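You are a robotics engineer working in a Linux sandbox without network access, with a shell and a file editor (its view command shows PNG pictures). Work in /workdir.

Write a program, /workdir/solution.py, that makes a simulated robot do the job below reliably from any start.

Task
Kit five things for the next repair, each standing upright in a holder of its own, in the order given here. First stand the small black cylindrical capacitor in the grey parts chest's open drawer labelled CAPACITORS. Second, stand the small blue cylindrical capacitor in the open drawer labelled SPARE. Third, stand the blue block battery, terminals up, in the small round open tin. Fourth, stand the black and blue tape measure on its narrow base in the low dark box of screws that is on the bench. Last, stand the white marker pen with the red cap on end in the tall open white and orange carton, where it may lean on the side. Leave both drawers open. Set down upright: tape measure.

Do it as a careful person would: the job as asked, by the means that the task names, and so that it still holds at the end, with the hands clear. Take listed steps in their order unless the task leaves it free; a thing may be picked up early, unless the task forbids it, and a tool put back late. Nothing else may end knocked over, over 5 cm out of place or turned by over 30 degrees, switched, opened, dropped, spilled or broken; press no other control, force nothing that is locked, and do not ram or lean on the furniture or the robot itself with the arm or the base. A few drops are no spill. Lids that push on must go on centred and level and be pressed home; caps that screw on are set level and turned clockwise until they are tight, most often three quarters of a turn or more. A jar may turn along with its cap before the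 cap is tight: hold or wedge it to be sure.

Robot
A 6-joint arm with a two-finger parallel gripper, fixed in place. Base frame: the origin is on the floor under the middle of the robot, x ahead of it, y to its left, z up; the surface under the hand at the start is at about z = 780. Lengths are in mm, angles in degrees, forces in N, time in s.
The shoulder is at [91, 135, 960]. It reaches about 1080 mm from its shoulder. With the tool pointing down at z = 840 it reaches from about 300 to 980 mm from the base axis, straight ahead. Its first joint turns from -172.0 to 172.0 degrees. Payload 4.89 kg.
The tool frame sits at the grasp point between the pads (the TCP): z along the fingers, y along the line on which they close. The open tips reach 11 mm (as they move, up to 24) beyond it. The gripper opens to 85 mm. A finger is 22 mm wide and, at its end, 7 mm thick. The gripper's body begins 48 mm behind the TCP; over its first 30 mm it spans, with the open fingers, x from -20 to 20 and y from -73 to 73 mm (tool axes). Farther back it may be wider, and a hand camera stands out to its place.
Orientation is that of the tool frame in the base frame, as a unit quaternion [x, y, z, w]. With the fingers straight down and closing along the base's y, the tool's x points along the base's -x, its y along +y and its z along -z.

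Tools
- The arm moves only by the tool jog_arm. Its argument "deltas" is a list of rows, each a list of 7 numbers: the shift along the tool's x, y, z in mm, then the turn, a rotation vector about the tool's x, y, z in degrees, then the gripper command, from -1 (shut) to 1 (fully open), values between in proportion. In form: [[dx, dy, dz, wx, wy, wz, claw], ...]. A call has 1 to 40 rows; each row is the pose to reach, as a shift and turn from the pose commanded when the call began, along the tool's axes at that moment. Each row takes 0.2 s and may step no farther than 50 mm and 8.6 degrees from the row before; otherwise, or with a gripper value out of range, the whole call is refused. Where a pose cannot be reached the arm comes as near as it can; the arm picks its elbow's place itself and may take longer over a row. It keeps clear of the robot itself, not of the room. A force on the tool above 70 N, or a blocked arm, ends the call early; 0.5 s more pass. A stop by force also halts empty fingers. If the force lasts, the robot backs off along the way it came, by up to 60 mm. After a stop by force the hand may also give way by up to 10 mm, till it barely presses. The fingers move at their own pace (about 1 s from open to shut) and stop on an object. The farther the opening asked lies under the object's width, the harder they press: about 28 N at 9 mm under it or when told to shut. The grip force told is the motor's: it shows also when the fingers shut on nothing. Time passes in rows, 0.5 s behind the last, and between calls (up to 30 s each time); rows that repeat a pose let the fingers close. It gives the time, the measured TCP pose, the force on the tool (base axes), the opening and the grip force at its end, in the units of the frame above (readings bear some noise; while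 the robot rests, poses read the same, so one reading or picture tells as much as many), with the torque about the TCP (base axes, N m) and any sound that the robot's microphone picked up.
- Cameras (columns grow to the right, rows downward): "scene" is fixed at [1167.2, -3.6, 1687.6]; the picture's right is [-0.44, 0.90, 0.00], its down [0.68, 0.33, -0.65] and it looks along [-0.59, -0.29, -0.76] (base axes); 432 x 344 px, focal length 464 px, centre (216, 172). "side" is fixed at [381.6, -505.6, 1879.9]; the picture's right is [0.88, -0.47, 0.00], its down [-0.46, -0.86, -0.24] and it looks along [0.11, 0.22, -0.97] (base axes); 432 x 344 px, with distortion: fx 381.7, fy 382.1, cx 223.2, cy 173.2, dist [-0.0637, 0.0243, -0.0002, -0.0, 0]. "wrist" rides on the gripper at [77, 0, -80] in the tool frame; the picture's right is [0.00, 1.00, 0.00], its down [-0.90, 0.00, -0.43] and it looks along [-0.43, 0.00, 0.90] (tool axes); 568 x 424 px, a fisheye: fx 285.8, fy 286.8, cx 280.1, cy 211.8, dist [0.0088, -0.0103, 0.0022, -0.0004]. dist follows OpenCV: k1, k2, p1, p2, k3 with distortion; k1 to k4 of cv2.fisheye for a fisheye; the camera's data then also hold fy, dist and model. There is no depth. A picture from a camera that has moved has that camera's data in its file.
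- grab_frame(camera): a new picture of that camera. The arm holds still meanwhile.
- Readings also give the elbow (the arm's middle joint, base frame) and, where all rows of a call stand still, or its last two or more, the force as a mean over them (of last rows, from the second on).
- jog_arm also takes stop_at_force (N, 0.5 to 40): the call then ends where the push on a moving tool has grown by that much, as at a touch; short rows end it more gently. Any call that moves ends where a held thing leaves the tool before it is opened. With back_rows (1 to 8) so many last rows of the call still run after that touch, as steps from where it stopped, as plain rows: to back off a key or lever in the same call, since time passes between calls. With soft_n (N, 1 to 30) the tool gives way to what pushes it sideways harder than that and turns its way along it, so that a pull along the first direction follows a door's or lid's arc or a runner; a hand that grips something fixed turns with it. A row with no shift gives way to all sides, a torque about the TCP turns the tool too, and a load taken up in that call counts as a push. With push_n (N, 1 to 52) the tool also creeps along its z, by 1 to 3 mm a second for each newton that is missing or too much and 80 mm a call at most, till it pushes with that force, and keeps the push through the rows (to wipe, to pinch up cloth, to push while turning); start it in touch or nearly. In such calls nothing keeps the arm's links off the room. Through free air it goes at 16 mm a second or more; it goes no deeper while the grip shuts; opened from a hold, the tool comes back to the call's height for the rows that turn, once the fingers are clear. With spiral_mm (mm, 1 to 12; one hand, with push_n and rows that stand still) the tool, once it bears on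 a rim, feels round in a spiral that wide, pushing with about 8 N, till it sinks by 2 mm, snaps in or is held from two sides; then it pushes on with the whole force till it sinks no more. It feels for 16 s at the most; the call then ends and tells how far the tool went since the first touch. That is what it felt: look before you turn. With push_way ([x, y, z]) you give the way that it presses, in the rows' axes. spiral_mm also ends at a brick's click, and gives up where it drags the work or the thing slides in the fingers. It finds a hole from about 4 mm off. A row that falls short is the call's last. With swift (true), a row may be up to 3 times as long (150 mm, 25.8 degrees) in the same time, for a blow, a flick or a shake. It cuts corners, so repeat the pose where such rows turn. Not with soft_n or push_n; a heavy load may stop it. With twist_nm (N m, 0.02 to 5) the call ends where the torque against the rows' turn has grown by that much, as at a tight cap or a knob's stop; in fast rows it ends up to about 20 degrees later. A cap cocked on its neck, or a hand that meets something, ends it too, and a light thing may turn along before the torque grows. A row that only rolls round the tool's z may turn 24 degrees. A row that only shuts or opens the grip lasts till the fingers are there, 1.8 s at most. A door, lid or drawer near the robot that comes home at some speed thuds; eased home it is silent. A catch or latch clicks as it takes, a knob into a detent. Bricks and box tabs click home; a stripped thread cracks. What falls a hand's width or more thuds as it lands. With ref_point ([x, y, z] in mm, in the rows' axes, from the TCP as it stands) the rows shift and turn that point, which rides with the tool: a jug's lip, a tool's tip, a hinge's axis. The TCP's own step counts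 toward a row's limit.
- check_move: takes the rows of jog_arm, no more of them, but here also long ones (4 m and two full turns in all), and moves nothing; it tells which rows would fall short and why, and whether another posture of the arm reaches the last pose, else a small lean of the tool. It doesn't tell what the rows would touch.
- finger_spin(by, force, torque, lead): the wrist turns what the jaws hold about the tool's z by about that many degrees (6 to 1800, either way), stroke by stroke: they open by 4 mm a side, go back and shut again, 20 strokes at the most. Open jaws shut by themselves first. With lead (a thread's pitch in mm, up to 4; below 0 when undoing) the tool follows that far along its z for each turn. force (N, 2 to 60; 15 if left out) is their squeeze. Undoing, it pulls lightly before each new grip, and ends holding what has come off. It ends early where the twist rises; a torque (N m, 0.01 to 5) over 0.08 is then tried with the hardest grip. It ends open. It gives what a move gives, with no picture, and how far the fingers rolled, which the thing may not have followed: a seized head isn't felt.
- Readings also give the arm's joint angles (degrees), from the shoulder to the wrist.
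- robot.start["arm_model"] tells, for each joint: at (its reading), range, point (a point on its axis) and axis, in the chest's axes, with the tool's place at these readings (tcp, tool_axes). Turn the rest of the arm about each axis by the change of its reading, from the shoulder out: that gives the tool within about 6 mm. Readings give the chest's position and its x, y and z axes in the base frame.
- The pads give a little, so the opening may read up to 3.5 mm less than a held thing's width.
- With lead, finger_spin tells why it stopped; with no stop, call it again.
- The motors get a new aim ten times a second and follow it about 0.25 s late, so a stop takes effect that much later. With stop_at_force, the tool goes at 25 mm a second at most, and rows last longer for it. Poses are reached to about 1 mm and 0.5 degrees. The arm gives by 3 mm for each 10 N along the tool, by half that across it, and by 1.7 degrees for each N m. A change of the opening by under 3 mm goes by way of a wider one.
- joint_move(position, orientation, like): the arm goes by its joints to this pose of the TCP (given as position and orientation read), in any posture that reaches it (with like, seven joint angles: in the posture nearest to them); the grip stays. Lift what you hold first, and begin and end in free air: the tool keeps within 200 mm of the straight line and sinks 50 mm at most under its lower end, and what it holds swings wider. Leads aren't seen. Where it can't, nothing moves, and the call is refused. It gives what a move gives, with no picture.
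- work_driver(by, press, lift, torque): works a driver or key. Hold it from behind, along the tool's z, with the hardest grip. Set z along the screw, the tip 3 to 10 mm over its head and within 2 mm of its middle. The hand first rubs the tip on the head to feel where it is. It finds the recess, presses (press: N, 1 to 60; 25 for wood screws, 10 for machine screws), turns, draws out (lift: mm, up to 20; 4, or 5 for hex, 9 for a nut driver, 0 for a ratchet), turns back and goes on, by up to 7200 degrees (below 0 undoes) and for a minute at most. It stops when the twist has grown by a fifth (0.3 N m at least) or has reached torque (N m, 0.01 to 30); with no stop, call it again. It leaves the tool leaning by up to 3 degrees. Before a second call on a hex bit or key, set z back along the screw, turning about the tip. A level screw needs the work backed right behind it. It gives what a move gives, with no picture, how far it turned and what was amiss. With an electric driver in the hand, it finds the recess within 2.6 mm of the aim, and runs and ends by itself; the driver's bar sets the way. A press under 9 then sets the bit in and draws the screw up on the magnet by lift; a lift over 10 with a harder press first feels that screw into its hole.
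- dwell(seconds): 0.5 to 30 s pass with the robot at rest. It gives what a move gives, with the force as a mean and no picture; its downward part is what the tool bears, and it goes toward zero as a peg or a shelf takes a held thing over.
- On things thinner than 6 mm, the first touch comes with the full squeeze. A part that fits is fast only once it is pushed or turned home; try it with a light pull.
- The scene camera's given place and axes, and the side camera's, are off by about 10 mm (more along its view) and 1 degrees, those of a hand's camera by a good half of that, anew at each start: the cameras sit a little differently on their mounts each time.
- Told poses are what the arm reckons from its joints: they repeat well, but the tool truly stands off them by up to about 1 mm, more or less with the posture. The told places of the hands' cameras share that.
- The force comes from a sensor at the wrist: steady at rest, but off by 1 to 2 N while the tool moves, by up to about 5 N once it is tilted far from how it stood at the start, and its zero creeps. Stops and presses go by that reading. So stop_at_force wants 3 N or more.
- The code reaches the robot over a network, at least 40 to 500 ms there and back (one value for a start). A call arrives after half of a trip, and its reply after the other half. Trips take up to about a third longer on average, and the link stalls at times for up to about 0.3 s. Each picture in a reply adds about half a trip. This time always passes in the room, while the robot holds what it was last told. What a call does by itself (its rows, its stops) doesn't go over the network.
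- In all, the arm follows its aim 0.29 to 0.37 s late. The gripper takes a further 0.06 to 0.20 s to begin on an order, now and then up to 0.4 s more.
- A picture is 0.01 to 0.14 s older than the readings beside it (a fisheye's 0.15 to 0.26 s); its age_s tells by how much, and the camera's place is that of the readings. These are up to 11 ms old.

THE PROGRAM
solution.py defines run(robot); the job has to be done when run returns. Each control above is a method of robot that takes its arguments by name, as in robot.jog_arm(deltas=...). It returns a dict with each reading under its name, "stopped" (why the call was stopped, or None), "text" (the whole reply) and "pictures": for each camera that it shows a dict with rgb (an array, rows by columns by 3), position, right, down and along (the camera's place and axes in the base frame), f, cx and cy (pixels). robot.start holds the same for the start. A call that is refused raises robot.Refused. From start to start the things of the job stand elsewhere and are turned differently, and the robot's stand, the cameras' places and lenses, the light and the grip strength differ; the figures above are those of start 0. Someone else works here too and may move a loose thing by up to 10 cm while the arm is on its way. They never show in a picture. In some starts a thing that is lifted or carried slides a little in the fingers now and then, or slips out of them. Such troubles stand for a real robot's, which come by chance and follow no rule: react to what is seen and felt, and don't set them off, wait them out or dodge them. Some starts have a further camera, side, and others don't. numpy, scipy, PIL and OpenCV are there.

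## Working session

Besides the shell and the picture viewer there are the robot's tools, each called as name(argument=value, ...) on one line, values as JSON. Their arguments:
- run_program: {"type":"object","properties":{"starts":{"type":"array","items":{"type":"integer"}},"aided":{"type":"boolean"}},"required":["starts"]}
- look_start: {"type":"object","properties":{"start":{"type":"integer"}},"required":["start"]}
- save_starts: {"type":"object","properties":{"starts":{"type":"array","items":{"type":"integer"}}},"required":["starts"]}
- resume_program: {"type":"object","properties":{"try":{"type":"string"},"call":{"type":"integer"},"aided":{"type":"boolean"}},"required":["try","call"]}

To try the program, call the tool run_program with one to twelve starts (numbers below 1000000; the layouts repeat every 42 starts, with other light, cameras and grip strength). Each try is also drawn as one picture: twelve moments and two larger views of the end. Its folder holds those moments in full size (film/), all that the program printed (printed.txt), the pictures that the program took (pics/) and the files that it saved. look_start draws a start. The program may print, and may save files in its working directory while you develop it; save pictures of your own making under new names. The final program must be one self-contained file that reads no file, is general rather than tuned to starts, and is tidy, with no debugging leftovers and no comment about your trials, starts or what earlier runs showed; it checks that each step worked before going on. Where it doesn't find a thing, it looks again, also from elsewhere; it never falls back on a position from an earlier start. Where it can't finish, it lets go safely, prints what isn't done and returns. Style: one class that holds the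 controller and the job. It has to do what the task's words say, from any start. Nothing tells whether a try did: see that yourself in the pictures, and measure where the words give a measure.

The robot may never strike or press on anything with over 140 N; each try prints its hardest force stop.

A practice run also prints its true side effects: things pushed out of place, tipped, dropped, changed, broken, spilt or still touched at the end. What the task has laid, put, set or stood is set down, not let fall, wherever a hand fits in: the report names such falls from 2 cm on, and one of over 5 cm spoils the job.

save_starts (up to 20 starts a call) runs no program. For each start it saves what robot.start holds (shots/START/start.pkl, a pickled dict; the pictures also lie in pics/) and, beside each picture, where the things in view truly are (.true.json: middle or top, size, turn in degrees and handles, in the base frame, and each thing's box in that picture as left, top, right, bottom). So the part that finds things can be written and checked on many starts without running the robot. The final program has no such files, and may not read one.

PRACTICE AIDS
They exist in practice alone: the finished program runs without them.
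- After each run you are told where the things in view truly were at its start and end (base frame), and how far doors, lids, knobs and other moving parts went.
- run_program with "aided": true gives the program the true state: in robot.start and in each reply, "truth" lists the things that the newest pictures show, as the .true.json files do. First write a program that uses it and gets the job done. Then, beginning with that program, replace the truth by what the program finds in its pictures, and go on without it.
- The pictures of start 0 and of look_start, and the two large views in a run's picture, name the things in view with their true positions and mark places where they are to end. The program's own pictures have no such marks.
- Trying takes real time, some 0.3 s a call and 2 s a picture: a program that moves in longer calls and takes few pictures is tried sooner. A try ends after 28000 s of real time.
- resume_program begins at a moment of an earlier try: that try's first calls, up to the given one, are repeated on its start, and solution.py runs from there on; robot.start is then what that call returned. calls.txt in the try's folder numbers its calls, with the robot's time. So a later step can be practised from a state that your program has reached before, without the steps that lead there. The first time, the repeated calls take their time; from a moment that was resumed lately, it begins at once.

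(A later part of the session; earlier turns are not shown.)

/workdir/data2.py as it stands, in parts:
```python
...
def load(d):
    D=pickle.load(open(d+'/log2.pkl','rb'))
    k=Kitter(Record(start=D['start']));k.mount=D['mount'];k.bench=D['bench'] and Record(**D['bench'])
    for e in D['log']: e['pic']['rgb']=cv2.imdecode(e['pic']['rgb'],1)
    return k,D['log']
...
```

View /workdir/v/a.png

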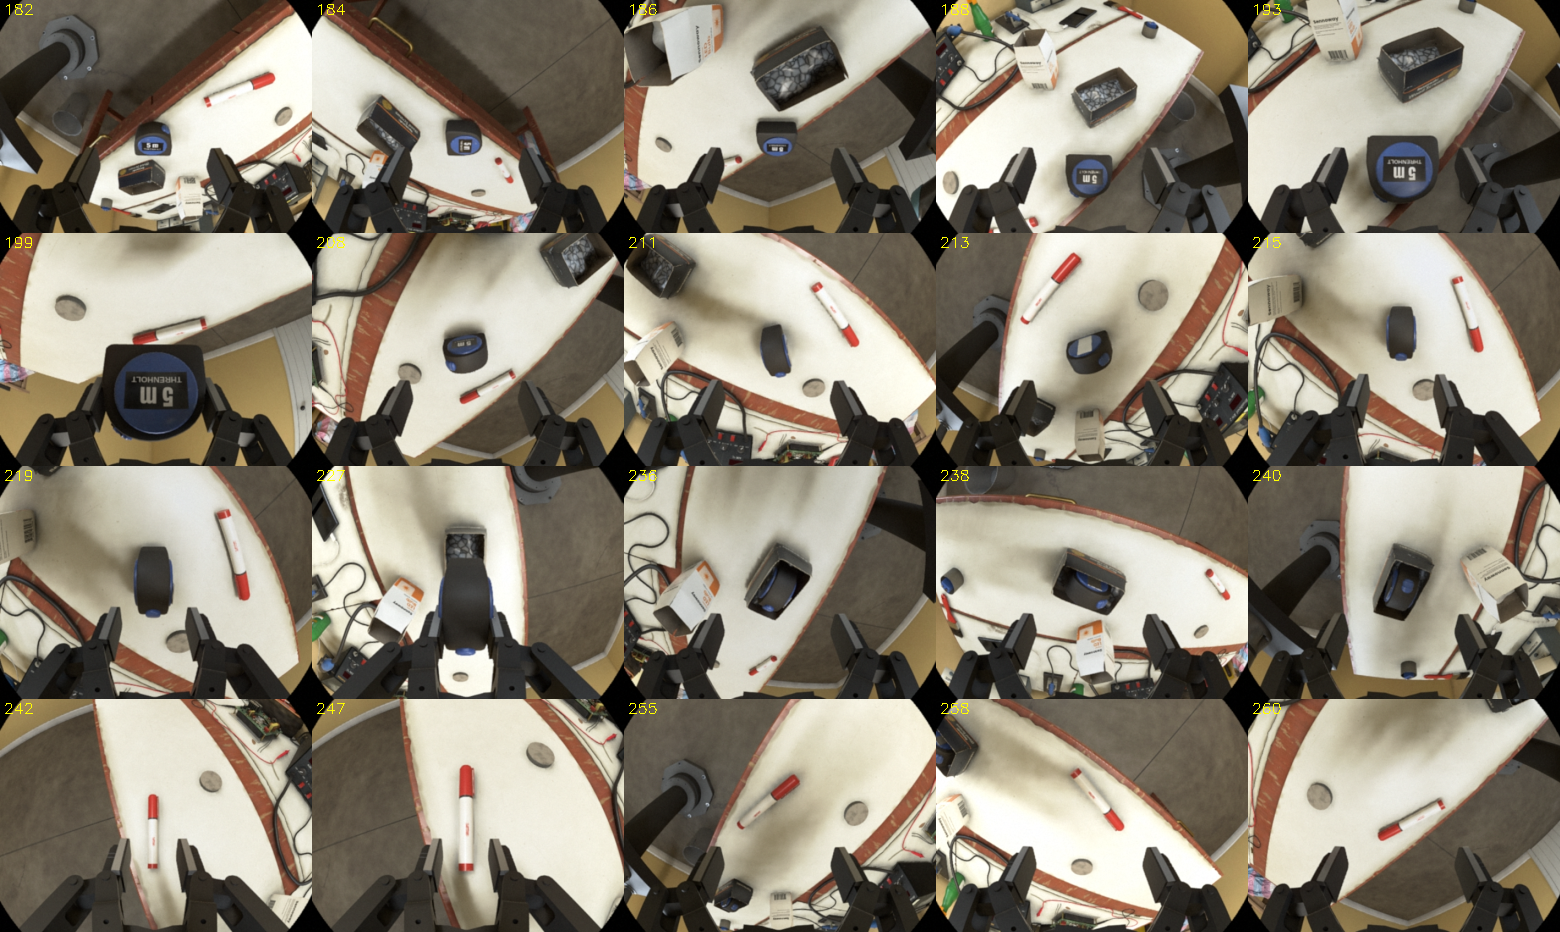

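run_program(starts=[192,193,194,195,196,197,198,199,200,201,202,203])

```text
start 192: the program ran to its end; ended at 375 s after 171 calls; force stops 0; side effects: none; picture: runs/036_start192/film.png
truly, at the start (base frame, mm): capacitor middle [328.0, -257.0, 798.0], turned -108.0 degrees; capacitors drawer top [729.0, -572.0, 900.0], turned -135.0 degrees; capacitor middle [274.0, -295.0, 798.0], turned -86.0 degrees; spare drawer top [594.0, -707.0, 900.0], turned -135.0 degrees; block battery middle [458.0, -386.0, 804.0], turned 171.0 degrees; small tin middle [252.0, -348.0, 799.0], turned -41.0 degrees; tape measure middle [543.0, -107.0, 813.0], turned -86.0 degrees; box of wood screws middle [682.0, -153.0, 806.0], turned 141.0 degrees; marker pen middle [786.0, -20.0, 789.0], turned -158.0 degrees; light bulb box middle [630.0, -240.0, 839.0], turned 165.0 degrees; wooden stand middle [1846.0, 626.0, 415.0], turned -76.0 degrees
truly, at the end (base frame, mm): capacitor middle [723.0, -567.0, 919.0], turned -108.0 degrees; capacitors drawer top [729.0, -572.0, 900.0], turned -135.0 degrees; capacitor middle [588.0, -703.0, 919.0], turned -57.0 degrees; spare drawer top [594.0, -707.0, 900.0], turned -135.0 degrees; block battery middle [252.0, -348.0, 806.0], turned 175.0 degrees; small tin middle [252.0, -348.0, 799.0], turned -41.0 degrees; tape measure middle [684.0, -150.0, 816.0], turned -41.0 degrees; box of wood screws middle [682.0, -152.0, 806.0], turned 140.0 degrees; marker pen middle [629.0, -240.0, 850.0], turned -99.0 degrees; light bulb box middle [630.0, -240.0, 839.0], turned 165.0 degrees; wooden stand middle [1846.0, 626.0, 415.0], turned -76.0 degrees
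truly, parts that move: air heat knob turns from 0 (shut) to 270 (open) degrees: 0 at the start, 0 to 0 on the way, 0 at the end; air flow knob turns from 0 (shut) to 270 (open) degrees: 135 at the start, 135 to 135 on the way, 135 at the end; iron heat knob turns from 0 (shut) to 270 (open) degrees: 0 at the start, 0 to 0 on the way, 0 at the end; air switch turns from -12 (shut) to 12 (open) degrees: -12 at the start, -12 to -12 on the way, -12 at the end; alcohol spray bottle trigger turns from 0 (shut) to 20 (open) degrees: -0 at the start, -0 to -0 on the way, -0 at the end; right bench drawer slides from 0 (shut) to 300 (open) mm: 0 at the start, 0 to 0 on the way, 0 at the end; capacitors drawer slides from 0 (shut) to 105 (open) mm: 105 at the start, 105 to 105 on the way, 105 at the end; spare drawer slides from 0 (shut) to 105 (open) mm: 105 at the start, 105 to 105 on the way, 105 at the end
Done: black capacitor in CAPACITORS.
Done: blue capacitor in SPARE.
Done: battery in tin.
Done: tape measure in screw box.
Done: marker in carton.

start 193: the program ran to its end; ended at 332 s after 147 calls; force stops 0; side effects: none; picture: runs/036_start193/film.png
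truly, at the start (base frame, mm): capacitor middle [361.0, -204.0, 798.0], turned 158.0 degrees; capacitors drawer top [693.0, -537.0, 900.0], turned -135.0 degrees; capacitor middle [424.0, -119.0, 798.0], turned -90.0 degrees; spare drawer top [558.0, -672.0, 900.0], turned -135.0 degrees; block battery middle [580.0, -7.0, 804.0], turned -94.0 degrees; small tin middle [374.0, -329.0, 799.0], turned 148.0 degrees; tape measure middle [500.0, -22.0, 813.0], turned 133.0 degrees; box of wood screws middle [467.0, -206.0, 806.0], turned 51.0 degrees; marker pen middle [659.0, 133.0, 789.0], turned -126.0 degrees; light bulb box middle [574.0, -257.0, 839.0], turned -68.0 degrees; wooden stand middle [1811.0, 661.0, 415.0], turned -76.0 degrees; charging plug middle [616.0, -401.0, 784.0], turned 150.0 degrees; alcohol spray bottle trigger middle [883.0, -388.0, 960.0], turned to -0.0 degrees (shut 0.0, open 20.0)
truly, at the end (base frame, mm): capacitor middle [688.0, -531.0, 919.0], turned 159.0 degrees; capacitors drawer top [693.0, -537.0, 900.0], turned -135.0 degrees; capacitor middle [554.0, -666.0, 919.0], turned -89.0 degrees; spare drawer top [558.0, -672.0, 900.0], turned -135.0 degrees; block battery middle [374.0, -330.0, 806.0], turned -96.0 degrees; small tin middle [374.0, -329.0, 799.0], turned 148.0 degrees; tape measure middle [469.0, -206.0, 816.0], turned 51.0 degrees; box of wood screws middle [468.0, -206.0, 806.0], turned 51.0 degrees; marker pen middle [570.0, -259.0, 850.0], turned -154.0 degrees; light bulb box middle [574.0, -257.0, 839.0], turned -68.0 degrees; wooden stand middle [1811.0, 661.0, 415.0], turned -76.0 degrees; charging plug middle [616.0, -401.0, 784.0], turned 150.0 degrees
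truly, parts that move: alcohol spray bottle trigger turns from 0 (shut) to 20 (open) degrees: -0 at the start, -0 to -0 on the way, -0 at the end; air heat knob turns from 0 (shut) to 270 (open) degrees: 0 at the start, 0 to 0 on the way, 0 at the end; air flow knob turns from 0 (shut) to 270 (open) degrees: 135 at the start, 135 to 135 on the way, 135 at the end; iron heat knob turns from 0 (shut) to 270 (open) degrees: 0 at the start, 0 to 0 on the way, 0 at the end; air switch turns from -12 (shut) to 12 (open) degrees: -12 at the start, -12 to -12 on the way, -12 at the end; right bench drawer slides from 0 (shut) to 300 (open) mm: 0 at the start, 0 to 0 on the way, 0 at the end; capacitors drawer slides from 0 (shut) to 105 (open) mm: 105 at the start, 105 to 105 on the way, 105 at the end; spare drawer slides from 0 (shut) to 105 (open) mm: 105 at the start, 105 to 105 on the way, 105 at the end
Done: black capacitor in CAPACITORS.
Done: blue capacitor in SPARE.
Done: battery in tin.
Done: tape measure in screw box.
Done: marker in carton.

start 194: the program ran to its end; ended at 371 s after 147 calls; force stops 0; side effects: none; picture: runs/036_start194/film.png
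truly, at the start (base frame, mm): capacitor middle [608.0, -314.0, 798.0], turned -108.0 degrees; capacitors drawer top [729.0, -643.0, 900.0], turned -135.0 degrees; capacitor middle [511.0, -355.0, 798.0], turned 52.0 degrees; spare drawer top [594.0, -778.0, 900.0], turned -135.0 degrees; block battery middle [562.0, -139.0, 804.0], turned 170.0 degrees; small tin middle [360.0, -575.0, 799.0], turned -33.0 degrees; tape measure middle [650.0, -254.0, 813.0], turned 18.0 degrees; box of wood screws middle [425.0, -305.0, 806.0], turned 137.0 degrees; marker pen middle [815.0, 17.0, 789.0], turned -166.0 degrees; light bulb box middle [633.0, -108.0, 839.0], turned 179.0 degrees; wooden stand middle [1846.0, 555.0, 415.0], turned -76.0 degrees
truly, at the end (base frame, mm): capacitor middle [723.0, -637.0, 919.0], turned -167.0 degrees; capacitors drawer top [729.0, -643.0, 900.0], turned -135.0 degrees; capacitor middle [587.0, -772.0, 919.0], turned -179.0 degrees; spare drawer top [594.0, -778.0, 900.0], turned -135.0 degrees; block battery middle [360.0, -576.0, 806.0], turned 175.0 degrees; small tin middle [360.0, -576.0, 799.0], turned -32.0 degrees; tape measure middle [425.0, -304.0, 816.0], turned -42.0 degrees; box of wood screws middle [425.0, -305.0, 806.0], turned 137.0 degrees; marker pen middle [632.0, -108.0, 850.0], turned -83.0 degrees; light bulb box middle [633.0, -108.0, 839.0], turned 179.0 degrees; wooden stand middle [1846.0, 555.0, 415.0], turned -76.0 degrees
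truly, parts that move: air heat knob turns from 0 (shut) to 270 (open) degrees: 0 at the start, 0 to 0 on the way, 0 at the end; air flow knob turns from 0 (shut) to 270 (open) degrees: 135 at the start, 135 to 135 on the way, 135 at the end; iron heat knob turns from 0 (shut) to 270 (open) degrees: 0 at the start, 0 to 0 on the way, 0 at the end; air switch turns from -12 (shut) to 12 (open) degrees: -12 at the start, -12 to -12 on the way, -12 at the end; alcohol spray bottle trigger turns from 0 (shut) to 20 (open) degrees: -0 at the start, -0 to -0 on the way, -0 at the end; right bench drawer slides from 0 (shut) to 300 (open) mm: 0 at the start, 0 to 0 on the way, 0 at the end; capacitors drawer slides from 0 (shut) to 105 (open) mm: 105 at the start, 105 to 105 on the way, 105 at the end; spare drawer slides from 0 (shut) to 105 (open) mm: 105 at the start, 104.9 to 105 on the way, 104.9 at the end
Done: black capacitor in CAPACITORS.
Done: blue capacitor in SPARE.
Done: battery in tin.
Done: tape measure in screw box.
Done: marker in carton.

start 195: the program ran to its end; ended at 412 s after 170 calls; force stops 0; side effects: none; picture: runs/036_start195/film.png
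truly, at the start (base frame, mm): capacitor middle [543.0, -226.0, 798.0], turned 46.0 degrees; capacitors drawer top [729.0, -572.0, 900.0], turned -135.0 degrees; capacitor middle [423.0, -144.0, 798.0], turned 159.0 degrees; spare drawer top [594.0, -707.0, 900.0], turned -135.0 degrees; block battery middle [534.0, -121.0, 804.0], turned -12.0 degrees; small tin middle [296.0, -399.0, 799.0], turned 9.0 degrees; tape measure middle [570.0, -55.0, 813.0], turned -180.0 degrees; box of wood screws middle [482.0, -306.0, 806.0], turned 104.0 degrees; marker pen middle [747.0, 105.0, 789.0], turned -84.0 degrees; light bulb box middle [701.0, -10.0, 839.0], turned 129.0 degrees; wooden stand middle [1846.0, 626.0, 415.0], turned -76.0 degrees; air gun hose middle [863.0, -235.0, 811.0]; iron cord middle [807.0, -327.0, 788.0]
truly, at the end (base frame, mm): capacitor middle [723.0, -567.0, 919.0], turned 97.0 degrees; capacitors drawer top [729.0, -572.0, 900.0], turned -135.0 degrees; capacitor middle [588.0, -702.0, 919.0], turned 160.0 degrees; spare drawer top [594.0, -707.0, 900.0], turned -135.0 degrees; block battery middle [297.0, -400.0, 806.0], turned -16.0 degrees; small tin middle [296.0, -400.0, 799.0], turned 8.0 degrees; tape measure middle [481.0, -304.0, 816.0], turned 104.0 degrees; box of wood screws middle [481.0, -306.0, 806.0], turned 104.0 degrees; marker pen middle [700.0, -9.0, 850.0], turned 124.0 degrees; light bulb box middle [701.0, -10.0, 839.0], turned 129.0 degrees; wooden stand middle [1846.0, 626.0, 415.0], turned -76.0 degrees; air gun hose middle [863.0, -235.0, 811.0]; iron cord middle [807.0, -327.0, 788.0]
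truly, parts that move: air heat knob turns from 0 (shut) to 270 (open) degrees: 0 at the start, 0 to 0 on the way, 0 at the end; air flow knob turns from 0 (shut) to 270 (open) degrees: 135 at the start, 135 to 135 on the way, 135 at the end; air switch turns from -12 (shut) to 12 (open) degrees: -12 at the start, -12 to -12 on the way, -12 at the end; alcohol spray bottle trigger turns from 0 (shut) to 20 (open) degrees: -0 at the start, -0 to -0 on the way, -0 at the end; iron heat knob turns from 0 (shut) to 270 (open) degrees: 0 at the start, 0 to 0 on the way, 0 at the end; right bench drawer slides from 0 (shut) to 300 (open) mm: 0 at the start, 0 to 0 on the way, 0 at the end; capacitors drawer slides from 0 (shut) to 105 (open) mm: 105 at the start, 104.9 to 105 on the way, 104.9 at the end; spare drawer slides from 0 (shut) to 105 (open) mm: 105 at the start, 105 to 105 on the way, 105 at the end
Done: black capacitor in CAPACITORS.
Done: blue capacitor in SPARE.
Done: battery in tin.
Done: tape measure in screw box.
Done: marker in carton.

start 196: the program ran to its end; ended at 333 s after 145 calls; force stops 0; side effects: none; picture: runs/036_start196/film.png
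truly, at the start (base frame, mm): capacitor middle [301.0, -361.0, 798.0], turned -110.0 degrees; capacitors drawer top [729.0, -573.0, 900.0], turned -135.0 degrees; capacitor middle [346.0, -320.0, 798.0], turned 130.0 degrees; spare drawer top [594.0, -707.0, 900.0], turned -135.0 degrees; block battery middle [397.0, -378.0, 804.0], turned -41.0 degrees; small tin middle [508.0, -431.0, 799.0], turned 129.0 degrees; tape measure middle [575.0, -289.0, 813.0], turned 179.0 degrees; box of wood screws middle [486.0, -139.0, 806.0], turned -117.0 degrees; marker pen middle [792.0, -66.0, 789.0], turned 44.0 degrees; light bulb box middle [570.0, -58.0, 839.0], turned -123.0 degrees; wooden stand middle [1846.0, 626.0, 415.0], turned -76.0 degrees; paint brush middle [437.0, -571.0, 787.0], turned -47.0 degrees
truly, at the end (base frame, mm): capacitor middle [722.0, -568.0, 919.0], turned -117.0 degrees; capacitors drawer top [729.0, -573.0, 900.0], turned -135.0 degrees; capacitor middle [587.0, -703.0, 919.0], turned 120.0 degrees; spare drawer top [594.0, -707.0, 900.0], turned -135.0 degrees; block battery middle [509.0, -431.0, 806.0], turned -45.0 degrees; small tin middle [508.0, -431.0, 799.0], turned 129.0 degrees; tape measure middle [486.0, -140.0, 816.0], turned -117.0 degrees; box of wood screws middle [487.0, -139.0, 806.0], turned -117.0 degrees; marker pen middle [568.0, -59.0, 850.0], turned -127.0 degrees; light bulb box middle [570.0, -58.0, 839.0], turned -123.0 degrees; wooden stand middle [1846.0, 626.0, 415.0], turned -76.0 degrees; paint brush middle [437.0, -571.0, 787.0], turned -47.0 degrees
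truly, parts that move: air heat knob turns from 0 (shut) to 270 (open) degrees: 0 at the start, 0 to 0 on the way, 0 at the end; air flow knob turns from 0 (shut) to 270 (open) degrees: 135 at the start, 135 to 135 on the way, 135 at the end; iron heat knob turns from 0 (shut) to 270 (open) degrees: 0 at the start, 0 to 0 on the way, 0 at the end; air switch turns from -12 (shut) to 12 (open) degrees: -12 at the start, -12 to -12 on the way, -12 at the end; alcohol spray bottle trigger turns from 0 (shut) to 20 (open) degrees: -0 at the start, -0 to -0 on the way, -0 at the end; right bench drawer slides from 0 (shut) to 300 (open) mm: 0 at the start, 0 to 0 on the way, 0 at the end; capacitors drawer slides from 0 (shut) to 105 (open) mm: 105 at the start, 105 to 105 on the way, 105 at the end; spare drawer slides from 0 (shut) to 105 (open) mm: 105 at the start, 105 to 105 on the way, 105 at the end
Done: black capacitor in CAPACITORS.
Done: blue capacitor in SPARE.
Done: battery in tin.
Done: tape measure in screw box.
Done: marker in carton.

start 197: the program ran to its end; ended at 735 s after 318 calls; force stops 0; side effects: none; picture: runs/036_start197/film.png
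truly, at the start (base frame, mm): capacitor middle [612.0, -188.0, 798.0], turned 108.0 degrees; capacitors drawer top [693.0, -608.0, 900.0], turned -135.0 degrees; capacitor middle [409.0, -423.0, 798.0], turned -168.0 degrees; spare drawer top [559.0, -743.0, 900.0], turned -135.0 degrees; block battery middle [403.0, -335.0, 804.0], turned 63.0 degrees; small tin middle [299.0, -494.0, 799.0], turned -163.0 degrees; tape measure middle [581.0, -221.0, 813.0], turned 131.0 degrees; box of wood screws middle [457.0, -484.0, 806.0], turned -134.0 degrees; marker pen middle [766.0, 126.0, 789.0], turned 167.0 degrees; light bulb box middle [704.0, -182.0, 839.0], turned -106.0 degrees; wooden stand middle [1811.0, 591.0, 415.0], turned -76.0 degrees
truly, at the end (base frame, mm): capacitor middle [612.0, -188.0, 798.0], turned 108.0 degrees; capacitors drawer top [693.0, -608.0, 900.0], turned -135.0 degrees; capacitor middle [409.0, -423.0, 798.0], turned -168.0 degrees; spare drawer top [559.0, -743.0, 900.0], turned -135.0 degrees; block battery middle [403.0, -335.0, 804.0], turned 63.0 degrees; small tin middle [299.0, -494.0, 799.0], turned -163.0 degrees; tape measure middle [581.0, -221.0, 813.0], turned 131.0 degrees; box of wood screws middle [457.0, -484.0, 806.0], turned -134.0 degrees; marker pen middle [766.0, 126.0, 789.0], turned 167.0 degrees; light bulb box middle [704.0, -182.0, 839.0], turned -106.0 degrees; wooden stand middle [1811.0, 591.0, 415.0], turned -76.0 degrees
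truly, parts that move: air heat knob turns from 0 (shut) to 270 (open) degrees: 0 at the start, 0 to 0 on the way, 0 at the end; air flow knob turns from 0 (shut) to 270 (open) degrees: 135 at the start, 135 to 135 on the way, 135 at the end; iron heat knob turns from 0 (shut) to 270 (open) degrees: 0 at the start, 0 to 0 on the way, 0 at the end; alcohol spray bottle trigger turns from 0 (shut) to 20 (open) degrees: -0 at the start, -0 to -0 on the way, -0 at the end; capacitors drawer slides from 0 (shut) to 105 (open) mm: 105 at the start, 105 to 105 on the way, 105 at the end; spare drawer slides from 0 (shut) to 105 (open) mm: 105 at the start, 105 to 105 on the way, 105 at the end; cells drawer slides from 0 (shut) to 105 (open) mm: 0 at the start, 0 to 0 on the way, 0 at the end; resistors drawer slides from 0 (shut) to 105 (open) mm: 0 at the start, 0 to 0 on the way, 0 at the end
Trying again: the black capacitor is not where it was.
Trying again: the black capacitor is not where it was.
Trying again: the black capacitor is not where it was.
Trying again: the black capacitor is not where it was.
Trying again: the black capacitor is not where it was.
Trying again: the fingers did not close on the black capacitor.
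Trying again: the black capacitor is not where it was.
Trying again: the black capacitor is not where it was.
Trying again: the black capacitor is not where it was.
Trying again: the fingers did not close on the black capacitor.
Stopped: the hand has no room at the black capacitor. Not done: black capacitor in CAPACITORS; blue capacitor in SPARE; battery in tin; tape measure in screw box; marker in carton.
While withdrawing: the arm did not get there.

start 198: the program ran to its end; ended at 361 s after 162 calls; force stops 0; side effects: none; picture: runs/036_start198/film.png
truly, at the start (base frame, mm): capacitor middle [390.0, -213.0, 798.0], turned -85.0 degrees; capacitors drawer top [658.0, -572.0, 900.0], turned -135.0 degrees; capacitor middle [369.0, -157.0, 798.0], turned -20.0 degrees; spare drawer top [523.0, -707.0, 900.0], turned -135.0 degrees; block battery middle [547.0, -55.0, 804.0], turned 30.0 degrees; small tin middle [349.0, -291.0, 799.0], turned 48.0 degrees; tape measure middle [478.0, -158.0, 813.0], turned -46.0 degrees; box of wood screws middle [233.0, -320.0, 806.0], turned -124.0 degrees; marker pen middle [764.0, 89.0, 789.0], turned -125.0 degrees; light bulb box middle [658.0, -71.0, 839.0], turned 141.0 degrees; wooden stand middle [1775.0, 626.0, 415.0], turned -76.0 degrees
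truly, at the end (base frame, mm): capacitor middle [652.0, -568.0, 919.0], turned -83.0 degrees; capacitors drawer top [658.0, -572.0, 900.0], turned -135.0 degrees; capacitor middle [518.0, -703.0, 919.0], turned -18.0 degrees; spare drawer top [523.0, -707.0, 900.0], turned -135.0 degrees; block battery middle [350.0, -293.0, 806.0], turned 34.0 degrees; small tin middle [350.0, -292.0, 799.0], turned 48.0 degrees; tape measure middle [231.0, -320.0, 816.0], turned -126.0 degrees; box of wood screws middle [232.0, -320.0, 806.0], turned -124.0 degrees; marker pen middle [655.0, -68.0, 850.0], turned 46.0 degrees; light bulb box middle [658.0, -71.0, 839.0], turned 141.0 degrees; wooden stand middle [1775.0, 626.0, 415.0], turned -76.0 degrees
truly, parts that move: air heat knob turns from 0 (shut) to 270 (open) degrees: 0 at the start, 0 to 0 on the way, 0 at the end; air flow knob turns from 0 (shut) to 270 (open) degrees: 135 at the start, 135 to 135 on the way, 135 at the end; iron heat knob turns from 0 (shut) to 270 (open) degrees: 0 at the start, 0 to 0 on the way, 0 at the end; alcohol spray bottle trigger turns from 0 (shut) to 20 (open) degrees: -0 at the start, -0 to -0 on the way, -0 at the end; right bench drawer slides from 0 (shut) to 300 (open) mm: 0 at the start, 0 to 0 on the way, 0 at the end; capacitors drawer slides from 0 (shut) to 105 (open) mm: 105 at the start, 105 to 105 on the way, 105 at the end; spare drawer slides from 0 (shut) to 105 (open) mm: 105 at the start, 105 to 105 on the way, 105 at the end; cells drawer slides from 0 (shut) to 105 (open) mm: 0 at the start, 0 to 0 on the way, 0 at the end
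Trying again: the blue capacitor seemed to have moved.
Done: black capacitor in CAPACITORS.
Done: blue capacitor in SPARE.
Done: battery in tin.
Done: tape measure in screw box.
Done: marker in carton.

start 199: the program ran to its end; ended at 365 s after 146 calls; force stops 0; side effects: none; picture: runs/036_start199/film.png
truly, at the start (base frame, mm): capacitor middle [284.0, -247.0, 798.0], turned 135.0 degrees; capacitors drawer top [693.0, -537.0, 900.0], turned -135.0 degrees; capacitor middle [219.0, -303.0, 798.0], turned -4.0 degrees; spare drawer top [559.0, -672.0, 900.0], turned -135.0 degrees; block battery middle [545.0, -278.0, 804.0], turned 95.0 degrees; small tin middle [277.0, -387.0, 799.0], turned 101.0 degrees; tape measure middle [626.0, -184.0, 813.0], turned -49.0 degrees; box of wood screws middle [400.0, -185.0, 806.0], turned 30.0 degrees; marker pen middle [788.0, 162.0, 789.0], turned 118.0 degrees; light bulb box middle [642.0, 26.0, 839.0], turned -170.0 degrees; wooden stand middle [1811.0, 661.0, 415.0], turned -76.0 degrees
truly, at the end (base frame, mm): capacitor middle [687.0, -533.0, 919.0], turned 138.0 degrees; capacitors drawer top [693.0, -537.0, 900.0], turned -135.0 degrees; capacitor middle [552.0, -668.0, 919.0], turned 0.0 degrees; spare drawer top [559.0, -672.0, 900.0], turned -135.0 degrees; block battery middle [276.0, -387.0, 806.0], turned 94.0 degrees; small tin middle [277.0, -387.0, 799.0], turned 101.0 degrees; tape measure middle [401.0, -188.0, 816.0], turned 29.0 degrees; box of wood screws middle [401.0, -186.0, 806.0], turned 29.0 degrees; marker pen middle [643.0, 25.0, 850.0], turned -82.0 degrees; light bulb box middle [642.0, 26.0, 839.0], turned -170.0 degrees; wooden stand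 middle [1811.0, 661.0, 415.0], turned -76.0 degrees
truly, parts that move: air heat knob turns from 0 (shut) to 270 (open) degrees: 0 at the start, 0 to 0 on the way, 0 at the end; air flow knob turns from 0 (shut) to 270 (open) degrees: 135 at the start, 135 to 135 on the way, 135 at the end; iron heat knob turns from 0 (shut) to 270 (open) degrees: 0 at the start, 0 to 0 on the way, 0 at the end; air switch turns from -12 (shut) to 12 (open) degrees: -12 at the start, -12 to -12 on the way, -12 at the end; alcohol spray bottle trigger turns from 0 (shut) to 20 (open) degrees: -0 at the start, -0 to -0 on the way, -0 at the end; right bench drawer slides from 0 (shut) to 300 (open) mm: 0 at the start, 0 to 0 on the way, 0 at the end; capacitors drawer slides from 0 (shut) to 105 (open) mm: 105 at the start, 105 to 105 on the way, 105 at the end; spare drawer slides from 0 (shut) to 105 (open) mm: 105 at the start, 105 to 105 on the way, 105 at the end
Done: black capacitor in CAPACITORS.
Done: blue capacitor in SPARE.
Done: battery in tin.
Done: tape measure in screw box.
Done: marker in carton.

start 200: the program ran to its end; ended at 377 s after 171 calls; force stops 0; side effects: none; picture: runs/036_start200/film.png
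truly, at the start (base frame, mm): capacitor middle [530.0, -117.0, 798.0], turned -94.0 degrees; capacitors drawer top [799.0, -572.0, 900.0], turned -135.0 degrees; capacitor middle [452.0, -507.0, 798.0], turned -106.0 degrees; spare drawer top [665.0, -707.0, 900.0], turned -135.0 degrees; block battery middle [733.0, -117.0, 804.0], turned 89.0 degrees; small tin middle [643.0, -350.0, 799.0], turned -169.0 degrees; tape measure middle [608.0, -115.0, 813.0], turned 157.0 degrees; box of wood screws middle [402.0, -353.0, 806.0], turned -161.0 degrees; marker pen middle [811.0, -81.0, 789.0], turned 154.0 degrees; light bulb box middle [743.0, -215.0, 839.0], turned -127.0 degrees; wooden stand middle [1917.0, 626.0, 415.0], turned -76.0 degrees
truly, at the end (base frame, mm): capacitor middle [793.0, -566.0, 919.0], turned -93.0 degrees; capacitors drawer top [799.0, -572.0, 900.0], turned -135.0 degrees; capacitor middle [659.0, -701.0, 919.0], turned -105.0 degrees; spare drawer top [665.0, -707.0, 900.0], turned -135.0 degrees; block battery middle [641.0, -350.0, 806.0], turned 94.0 degrees; small tin middle [642.0, -350.0, 799.0], turned -170.0 degrees; tape measure middle [402.0, -352.0, 816.0], turned -160.0 degrees; box of wood screws middle [402.0, -353.0, 806.0], turned -161.0 degrees; marker pen middle [743.0, -215.0, 850.0], turned 57.0 degrees; light bulb box middle [743.0, -215.0, 839.0], turned -127.0 degrees; wooden stand middle [1917.0, 626.0, 415.0], turned -76.0 degrees
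truly, parts that move: air heat knob turns from 0 (shut) to 270 (open) degrees: 0 at the start, 0 to 0 on the way, 0 at the end; air flow knob turns from 0 (shut) to 270 (open) degrees: 135 at the start, 135 to 135 on the way, 135 at the end; iron heat knob turns from 0 (shut) to 270 (open) degrees: 0 at the start, 0 to 0 on the way, 0 at the end; alcohol spray bottle trigger turns from 0 (shut) to 20 (open) degrees: -0 at the start, -0 to -0 on the way, -0 at the end; right bench drawer slides from 0 (shut) to 300 (open) mm: 0 at the start, 0 to 0 on the way, 0 at the end; capacitors drawer slides from 0 (shut) to 105 (open) mm: 105 at the start, 104.9 to 105 on the way, 104.9 at the end; spare drawer slides from 0 (shut) to 105 (open) mm: 105 at the start, 104.9 to 105 on the way, 104.9 at the end; cells drawer slides from 0 (shut) to 105 (open) mm: 0 at the start, 0 to 0 on the way, 0 at the end
Done: black capacitor in CAPACITORS.
Done: blue capacitor in SPARE.
Done: battery in tin.
Done: tape measure in screw box.
Done: marker in carton.

start 201: the program ran to its end; ended at 433 s after 198 calls; force stops 0; side effects: none; picture: runs/036_start201/film.png
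truly, at the start (base frame, mm): capacitor middle [515.0, -327.0, 798.0], turned 90.0 degrees; capacitors drawer top [764.0, -608.0, 900.0], turned -135.0 degrees; capacitor middle [311.0, -344.0, 798.0], turned 137.0 degrees; spare drawer top [629.0, -743.0, 900.0], turned -135.0 degrees; block battery middle [461.0, -379.0, 804.0], turned -68.0 degrees; small tin middle [373.0, -327.0, 799.0], turned 165.0 degrees; tape measure middle [667.0, -67.0, 813.0], turned -26.0 degrees; box of wood screws middle [696.0, -269.0, 806.0], turned 77.0 degrees; marker pen middle [805.0, -109.0, 789.0], turned 2.0 degrees; light bulb box middle [541.0, -139.0, 839.0], turned -123.0 degrees; wooden stand middle [1882.0, 591.0, 415.0], turned -76.0 degrees
truly, at the end (base frame, mm): capacitor middle [759.0, -603.0, 919.0], turned 90.0 degrees; capacitors drawer top [764.0, -608.0, 900.0], turned -135.0 degrees; capacitor middle [624.0, -737.0, 919.0], turned 126.0 degrees; spare drawer top [629.0, -743.0, 900.0], turned -135.0 degrees; block battery middle [375.0, -326.0, 806.0], turned -65.0 degrees; small tin middle [373.0, -327.0, 799.0], turned 165.0 degrees; tape measure middle [696.0, -268.0, 816.0], turned -103.0 degrees; box of wood screws middle [696.0, -269.0, 806.0], turned 77.0 degrees; marker pen middle [541.0, -139.0, 850.0], turned -128.0 degrees; light bulb box middle [541.0, -139.0, 839.0], turned -123.0 degrees; wooden stand middle [1882.0, 591.0, 415.0], turned -76.0 degrees
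truly, parts that move: air heat knob turns from 0 (shut) to 270 (open) degrees: 0 at the start, 0 to 0 on the way, 0 at the end; air flow knob turns from 0 (shut) to 270 (open) degrees: 135 at the start, 135 to 135 on the way, 135 at the end; iron heat knob turns from 0 (shut) to 270 (open) degrees: 0 at the start, 0 to 0 on the way, 0 at the end; air switch turns from -12 (shut) to 12 (open) degrees: -12 at the start, -12 to -12 on the way, -12 at the end; alcohol spray bottle trigger turns from 0 (shut) to 20 (open) degrees: -0 at the start, -0 to -0 on the way, -0 at the end; right bench drawer slides from 0 (shut) to 300 (open) mm: 0 at the start, 0 to 0 on the way, 0 at the end; capacitors drawer slides from 0 (shut) to 105 (open) mm: 105 at the start, 104.9 to 105 on the way, 105 at the end; spare drawer slides from 0 (shut) to 105 (open) mm: 105 at the start, 104.9 to 105 on the way, 104.9 at the end
Done: black capacitor in CAPACITORS.
Done: blue capacitor in SPARE.
Trying again: the tin seemed to have moved.
Done: battery in tin.
Done: tape measure in screw box.
Done: marker in carton.

start 202: the program ran to its end; ended at 335 s after 147 calls; force stops 0; side effects: none; picture: runs/036_start202/film.png
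truly, at the start (base frame, mm): capacitor middle [337.0, -277.0, 798.0], turned 108.0 degrees; capacitors drawer top [693.0, -537.0, 900.0], turned -135.0 degrees; capacitor middle [421.0, -178.0, 798.0], turned 82.0 degrees; spare drawer top [559.0, -672.0, 900.0], turned -135.0 degrees; block battery middle [449.0, -235.0, 804.0], turned 154.0 degrees; small tin middle [386.0, -307.0, 799.0], turned -127.0 degrees; tape measure middle [526.0, -154.0, 813.0], turned -162.0 degrees; box of wood screws middle [599.0, -245.0, 806.0], turned -54.0 degrees; marker pen middle [798.0, -50.0, 789.0], turned 74.0 degrees; light bulb box middle [497.0, -303.0, 839.0], turned -37.0 degrees; wooden stand middle [1811.0, 661.0, 415.0], turned -76.0 degrees; air gun hose middle [828.0, -200.0, 811.0]; tin lid middle [849.0, 71.0, 785.0], turned -135.0 degrees
truly, at the end (base frame, mm): capacitor middle [688.0, -531.0, 919.0], turned 110.0 degrees; capacitors drawer top [693.0, -537.0, 900.0], turned -135.0 degrees; capacitor middle [553.0, -666.0, 919.0], turned 84.0 degrees; spare drawer top [559.0, -672.0, 900.0], turned -135.0 degrees; block battery middle [388.0, -307.0, 806.0], turned 144.0 degrees; small tin middle [387.0, -307.0, 799.0], turned -127.0 degrees; tape measure middle [596.0, -246.0, 816.0], turned 126.0 degrees; box of wood screws middle [598.0, -246.0, 806.0], turned -54.0 degrees; marker pen middle [499.0, -303.0, 850.0], turned 58.0 degrees; light bulb box middle [497.0, -303.0, 839.0], turned -37.0 degrees; wooden stand middle [1811.0, 661.0, 415.0], turned -76.0 degrees; air gun hose middle [828.0, -200.0, 811.0]; tin lid middle [849.0, 71.0, 785.0], turned -135.0 degrees
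truly, parts that move: air heat knob turns from 0 (shut) to 270 (open) degrees: 0 at the start, 0 to 0 on the way, 0 at the end; air flow knob turns from 0 (shut) to 270 (open) degrees: 135 at the start, 135 to 135 on the way, 135 at the end; iron heat knob turns from 0 (shut) to 270 (open) degrees: 0 at the start, 0 to 0 on the way, 0 at the end; air switch turns from -12 (shut) to 12 (open) degrees: -12 at the start, -12 to -12 on the way, -12 at the end; alcohol spray bottle trigger turns from 0 (shut) to 20 (open) degrees: -0 at the start, -0 to -0 on the way, -0 at the end; capacitors drawer slides from 0 (shut) to 105 (open) mm: 105 at the start, 105 to 105 on the way, 105 at the end; spare drawer slides from 0 (shut) to 105 (open) mm: 105 at the start, 105 to 105 on the way, 105 at the end; cells drawer slides from 0 (shut) to 105 (open) mm: 0 at the start, 0 to 0 on the way, 0 at the end
Done: black capacitor in CAPACITORS.
Done: blue capacitor in SPARE.
Done: battery in tin.
Done: tape measure in screw box.
Done: marker in carton.

start 203: the program ran to its end; ended at 374 s after 155 calls; force stops 0; side effects: none; picture: runs/036_start203/film.png
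truly, at the start (base frame, mm): capacitor middle [242.0, -348.0, 798.0], turned 13.0 degrees; capacitors drawer top [729.0, -573.0, 900.0], turned -135.0 degrees; capacitor middle [374.0, -490.0, 798.0], turned -72.0 degrees; spare drawer top [594.0, -707.0, 900.0], turned -135.0 degrees; block battery middle [651.0, -123.0, 804.0], turned -58.0 degrees; small tin middle [395.0, -342.0, 799.0], turned -160.0 degrees; tape measure middle [556.0, -63.0, 813.0], turned -76.0 degrees; box of wood screws middle [581.0, -300.0, 806.0], turned 22.0 degrees; marker pen middle [853.0, -29.0, 789.0], turned 137.0 degrees; light bulb box middle [624.0, 6.0, 839.0], turned -132.0 degrees; wooden stand middle [1846.0, 626.0, 415.0], turned -76.0 degrees; mobile phone middle [612.0, -506.0, 784.0], turned 150.0 degrees
truly, at the end (base frame, mm): capacitor middle [723.0, -568.0, 919.0], turned 1.0 degrees; capacitors drawer top [729.0, -573.0, 900.0], turned -135.0 degrees; capacitor middle [589.0, -702.0, 919.0], turned -71.0 degrees; spare drawer top [594.0, -707.0, 900.0], turned -135.0 degrees; block battery middle [396.0, -341.0, 806.0], turned -86.0 degrees; small tin middle [396.0, -342.0, 799.0], turned -160.0 degrees; tape measure middle [582.0, -301.0, 816.0], turned -158.0 degrees; box of wood screws middle [581.0, -300.0, 806.0], turned 23.0 degrees; marker pen middle [609.0, 20.0, 848.0], turned -48.0 degrees; light bulb box middle [644.0, -11.0, 839.0], turned -130.0 degrees; wooden stand middle [1846.0, 626.0, 415.0], turned -76.0 degrees; mobile phone middle [612.0, -506.0, 784.0], turned 150.0 degrees
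truly, parts that move: air heat knob turns from 0 (shut) to 270 (open) degrees: 0 at the start, 0 to 0 on the way, 0 at the end; air flow knob turns from 0 (shut) to 270 (open) degrees: 135 at the start, 135 to 135 on the way, 135 at the end; iron heat knob turns from 0 (shut) to 270 (open) degrees: 0 at the start, 0 to 0 on the way, 0 at the end; air switch turns from -12 (shut) to 12 (open) degrees: -12 at the start, -12 to -12 on the way, -12 at the end; alcohol spray bottle trigger turns from 0 (shut) to 20 (open) degrees: -0 at the start, -0 to -0 on the way, -0 at the end; right bench drawer slides from 0 (shut) to 300 (open) mm: 0 at the start, 0 to 0 on the way, 0 at the end; capacitors drawer slides from 0 (shut) to 105 (open) mm: 105 at the start, 104.9 to 105 on the way, 104.9 at the end; spare drawer slides from 0 (shut) to 105 (open) mm: 105 at the start, 104.9 to 105 on the way, 104.9 at the end
Done: black capacitor in CAPACITORS.
Done: blue capacitor in SPARE.
Done: battery in tin.
Done: tape measure in screw box.
Trying again: the marker met the rim.
Stopped: there is no way to carry the marker. Not done: marker in carton.
While withdrawing: there is no way to carry the marker.
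While withdrawing: there is no way to carry the marker.
```

```bash
cd /workdir && diff solution.py src/core.py && echo same && ls runs/036_start197/pics | head -8 && head -c 1500 runs/036_start197/calls.txt && python3 - <<'EOF'
import cv2,glob,numpy as np
f=sorted(glob.glob('runs/036_start197/pics/*wrist*.png'))
print(len(f))
ims=[]
for i in range(4,24):
    im=cv2.resize(cv2.imread(f[i]),None,fx=.6,fy=.6,interpolation=cv2.INTER_AREA);cv2.putText(im,f[i].split('/')[-1][:3],(3,14),0,.5,(0,255,255),1);ims.append(im)
cv2.imwrite('v/a.png',np.vstack([np.hstack(ims[i:i+5]) for i in range(0,20,5)]))
EOF
```

```text
same
000_scene.json
000_scene.png
000_side.json
000_side.png
000_wrist.json
000_wrist.png
002_wrist.json
002_wrist.png
1 3.5 s jog_arm
2 3.6 s grab_frame
3 6.6 s jog_arm
4 6.7 s grab_frame
5 9.7 s jog_arm
6 9.8 s grab_frame
7 13.3 s jog_arm
8 13.4 s grab_frame
9 16.5 s jog_arm
10 16.6 s grab_frame
11 19.4 s jog_arm
12 19.5 s grab_frame
13 22.2 s jog_arm
14 22.3 s grab_frame
15 25.5 s jog_arm
16 25.6 s grab_frame
17 29.6 s jog_arm
18 29.7 s grab_frame
19 32.5 s jog_arm
20 32.5 s grab_frame
21 35.1 s jog_arm
22 35.2 s grab_frame
23 37.6 s jog_arm
24 37.7 s grab_frame
25 40.1 s jog_arm
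26 40.1 s grab_frame
27 61.4 s jog_arm
28 61.5 s grab_frame
29 65.7 s jog_arm
30 65.8 s grab_frame
31 70.2 s jog_arm
32 70.3 s grab_frame
33 72.5 s jog_arm
34 72.5 s grab_frame
35 76.8 s jog_arm
36 76.8 s grab_frame
37 81.1 s jog_arm
38 81.2 s grab_frame
39 84.4 s jog_arm
40 84.5 s grab_frame
41 88.7 s jog_arm
42 88.8 s grab_frame
43 93.1 s jog_arm
44 93.2 s grab_frame
45 98.0 s jog_arm
46 98.1 s grab_frame
47 100.4 s jog_arm
48 104.2 s jog_arm
49 104.3 s grab_frame
50 108.5 s jog_arm
51 108.6 s grab_frame
52 112.8 s jog_arm
53 112.9 s grab_frame
54 115.6 s jog_arm
55 115.7 s grab_frame
56 119.9 s jog_arm
57 120.0 s grab_frame
58 124.3 s jog_arm
59 124.3 s grab_frame
60 129.2 s jog_arm
61 129.3 s grab_frame
62 131.6 s jog_arm
63 136.4 s jog_arm
64 136.5 s grab_frame
65 140.7 s jog_arm
66 140.8 s grab_frame
67 145.0 s jog_arm
68 145.1 s grab_frame
69 153.1 s jog_arm
70 153.2 s grab_frame
71 157.4 s jog_arm
72 157.5 s grab_frame
73 161.7 s jog_arm
74 161.8 s grab_frame
75 166.4 s jog_arm
76 166.5 s grab_frame
77 168146
```

View /workdir/v/a.png

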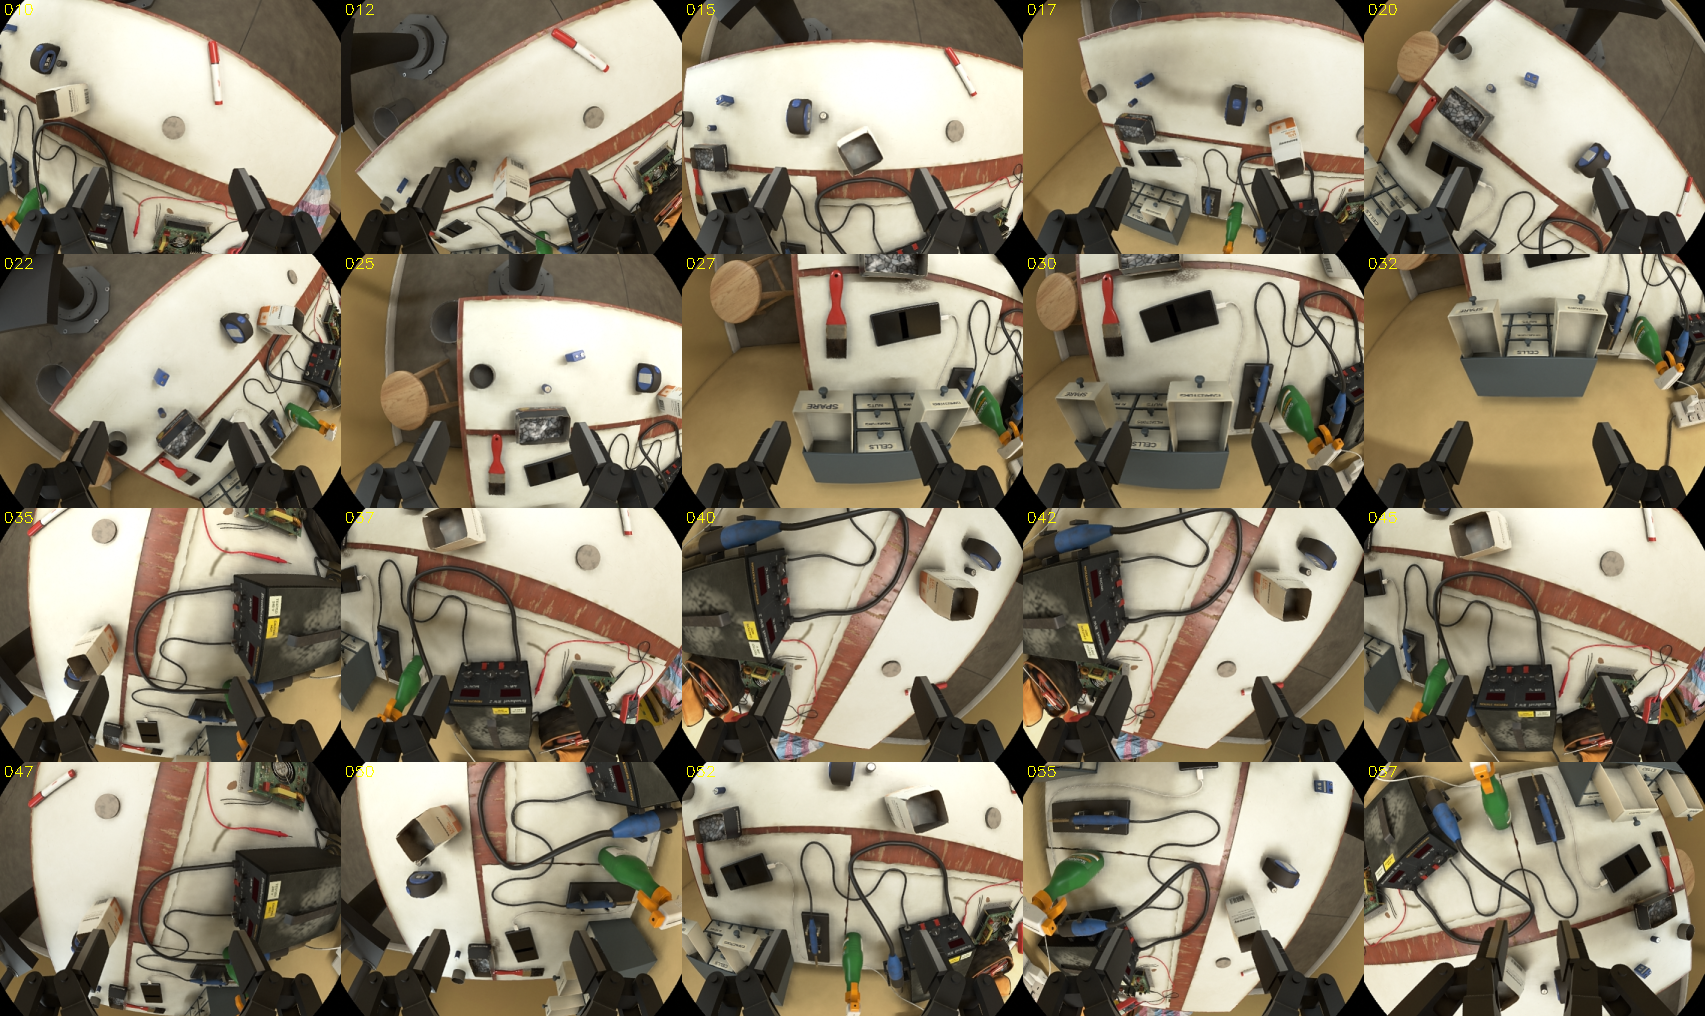

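```bash
cd /workdir && tail -32 runs/036_start203/calls.txt | tr '\n' ';' && python3 - <<'EOF'
import cv2,glob,numpy as np,json
f=sorted(glob.glob('runs/036_start203/pics/*wrist*.png'))
print(len(f))
ims=[]
for i in range(len(f)-6,len(f)):
    j=json.load(open(f[i][:-4]+'.json'));print(f[i][-13:],np.round(j['position']),np.round(j['along'],2))
    im=cv2.resize(cv2.imread(f[i]),None,fx=.9,fy=.9,interpolation=cv2.INTER_AREA);cv2.putText(im,f[i].split('/')[-1][:3],(3,14),0,.5,(0,255,255),1);ims.append(im)
cv2.imwrite('v/a.png',np.vstack([np.hstack(ims[i:i+3]) for i in range(0,6,3)]))
EOF
ls runs/036_start203/film
```

```text
124 262.0 s jog_arm;125 263.9 s jog_arm;126 269.6 s jog_arm;127 269.7 s grab_frame;128 271.0 s jog_arm;129 272.5 s jog_arm;130 275.9 s jog_arm;131 277.6 s jog_arm;132 279.4 s jog_arm;133 281.5 s jog_arm;134 288.8 s jog_arm;135 288.9 s grab_frame;136 290.9 s jog_arm;137 295.4 s jog_arm;138 296.6 s jog_arm;139 296.7 s grab_frame;140 298.7 s jog_arm;141 301.6 s jog_arm;142 303.4 s jog_arm;143 305.3 s jog_arm;144 314.1 s jog_arm;145 315.8 s jog_arm;146 317.1 s jog_arm;147 317.1 s grab_frame;148 318.6 s jog_arm;149 321.1 s jog_arm;150 323.0 s jog_arm;151 361.6 s jog_arm;152 364.1 s jog_arm;153 365.7 s jog_arm;154 372.1 s jog_arm;155 374.1 s jog_arm;38
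145_wrist.png [ 798.   22. 1026.] [ 0.31 -0.3  -0.9 ]
149_wrist.png [798.  22. 934.] [ 0.32 -0.29 -0.9 ]
156_wrist.png [815. 202. 915.] [ 0.37 -0.22 -0.9 ]
166_wrist.png [ 820.  197. 1058.] [ 0.3  -0.17 -0.94]
170_wrist.png [822. 196. 966.] [ 0.3  -0.17 -0.94]
179_wrist.png [ 716.  -77. 1067.] [-0.69  0.64 -0.34]
00_0s.png
01_18s.png
02_38s.png
03_81s.png
04_99s.png
05_121s.png
06_144s.png
07_175s.png
08_207s.png
09_257s.png
10_305s.png
11_374s.png
```

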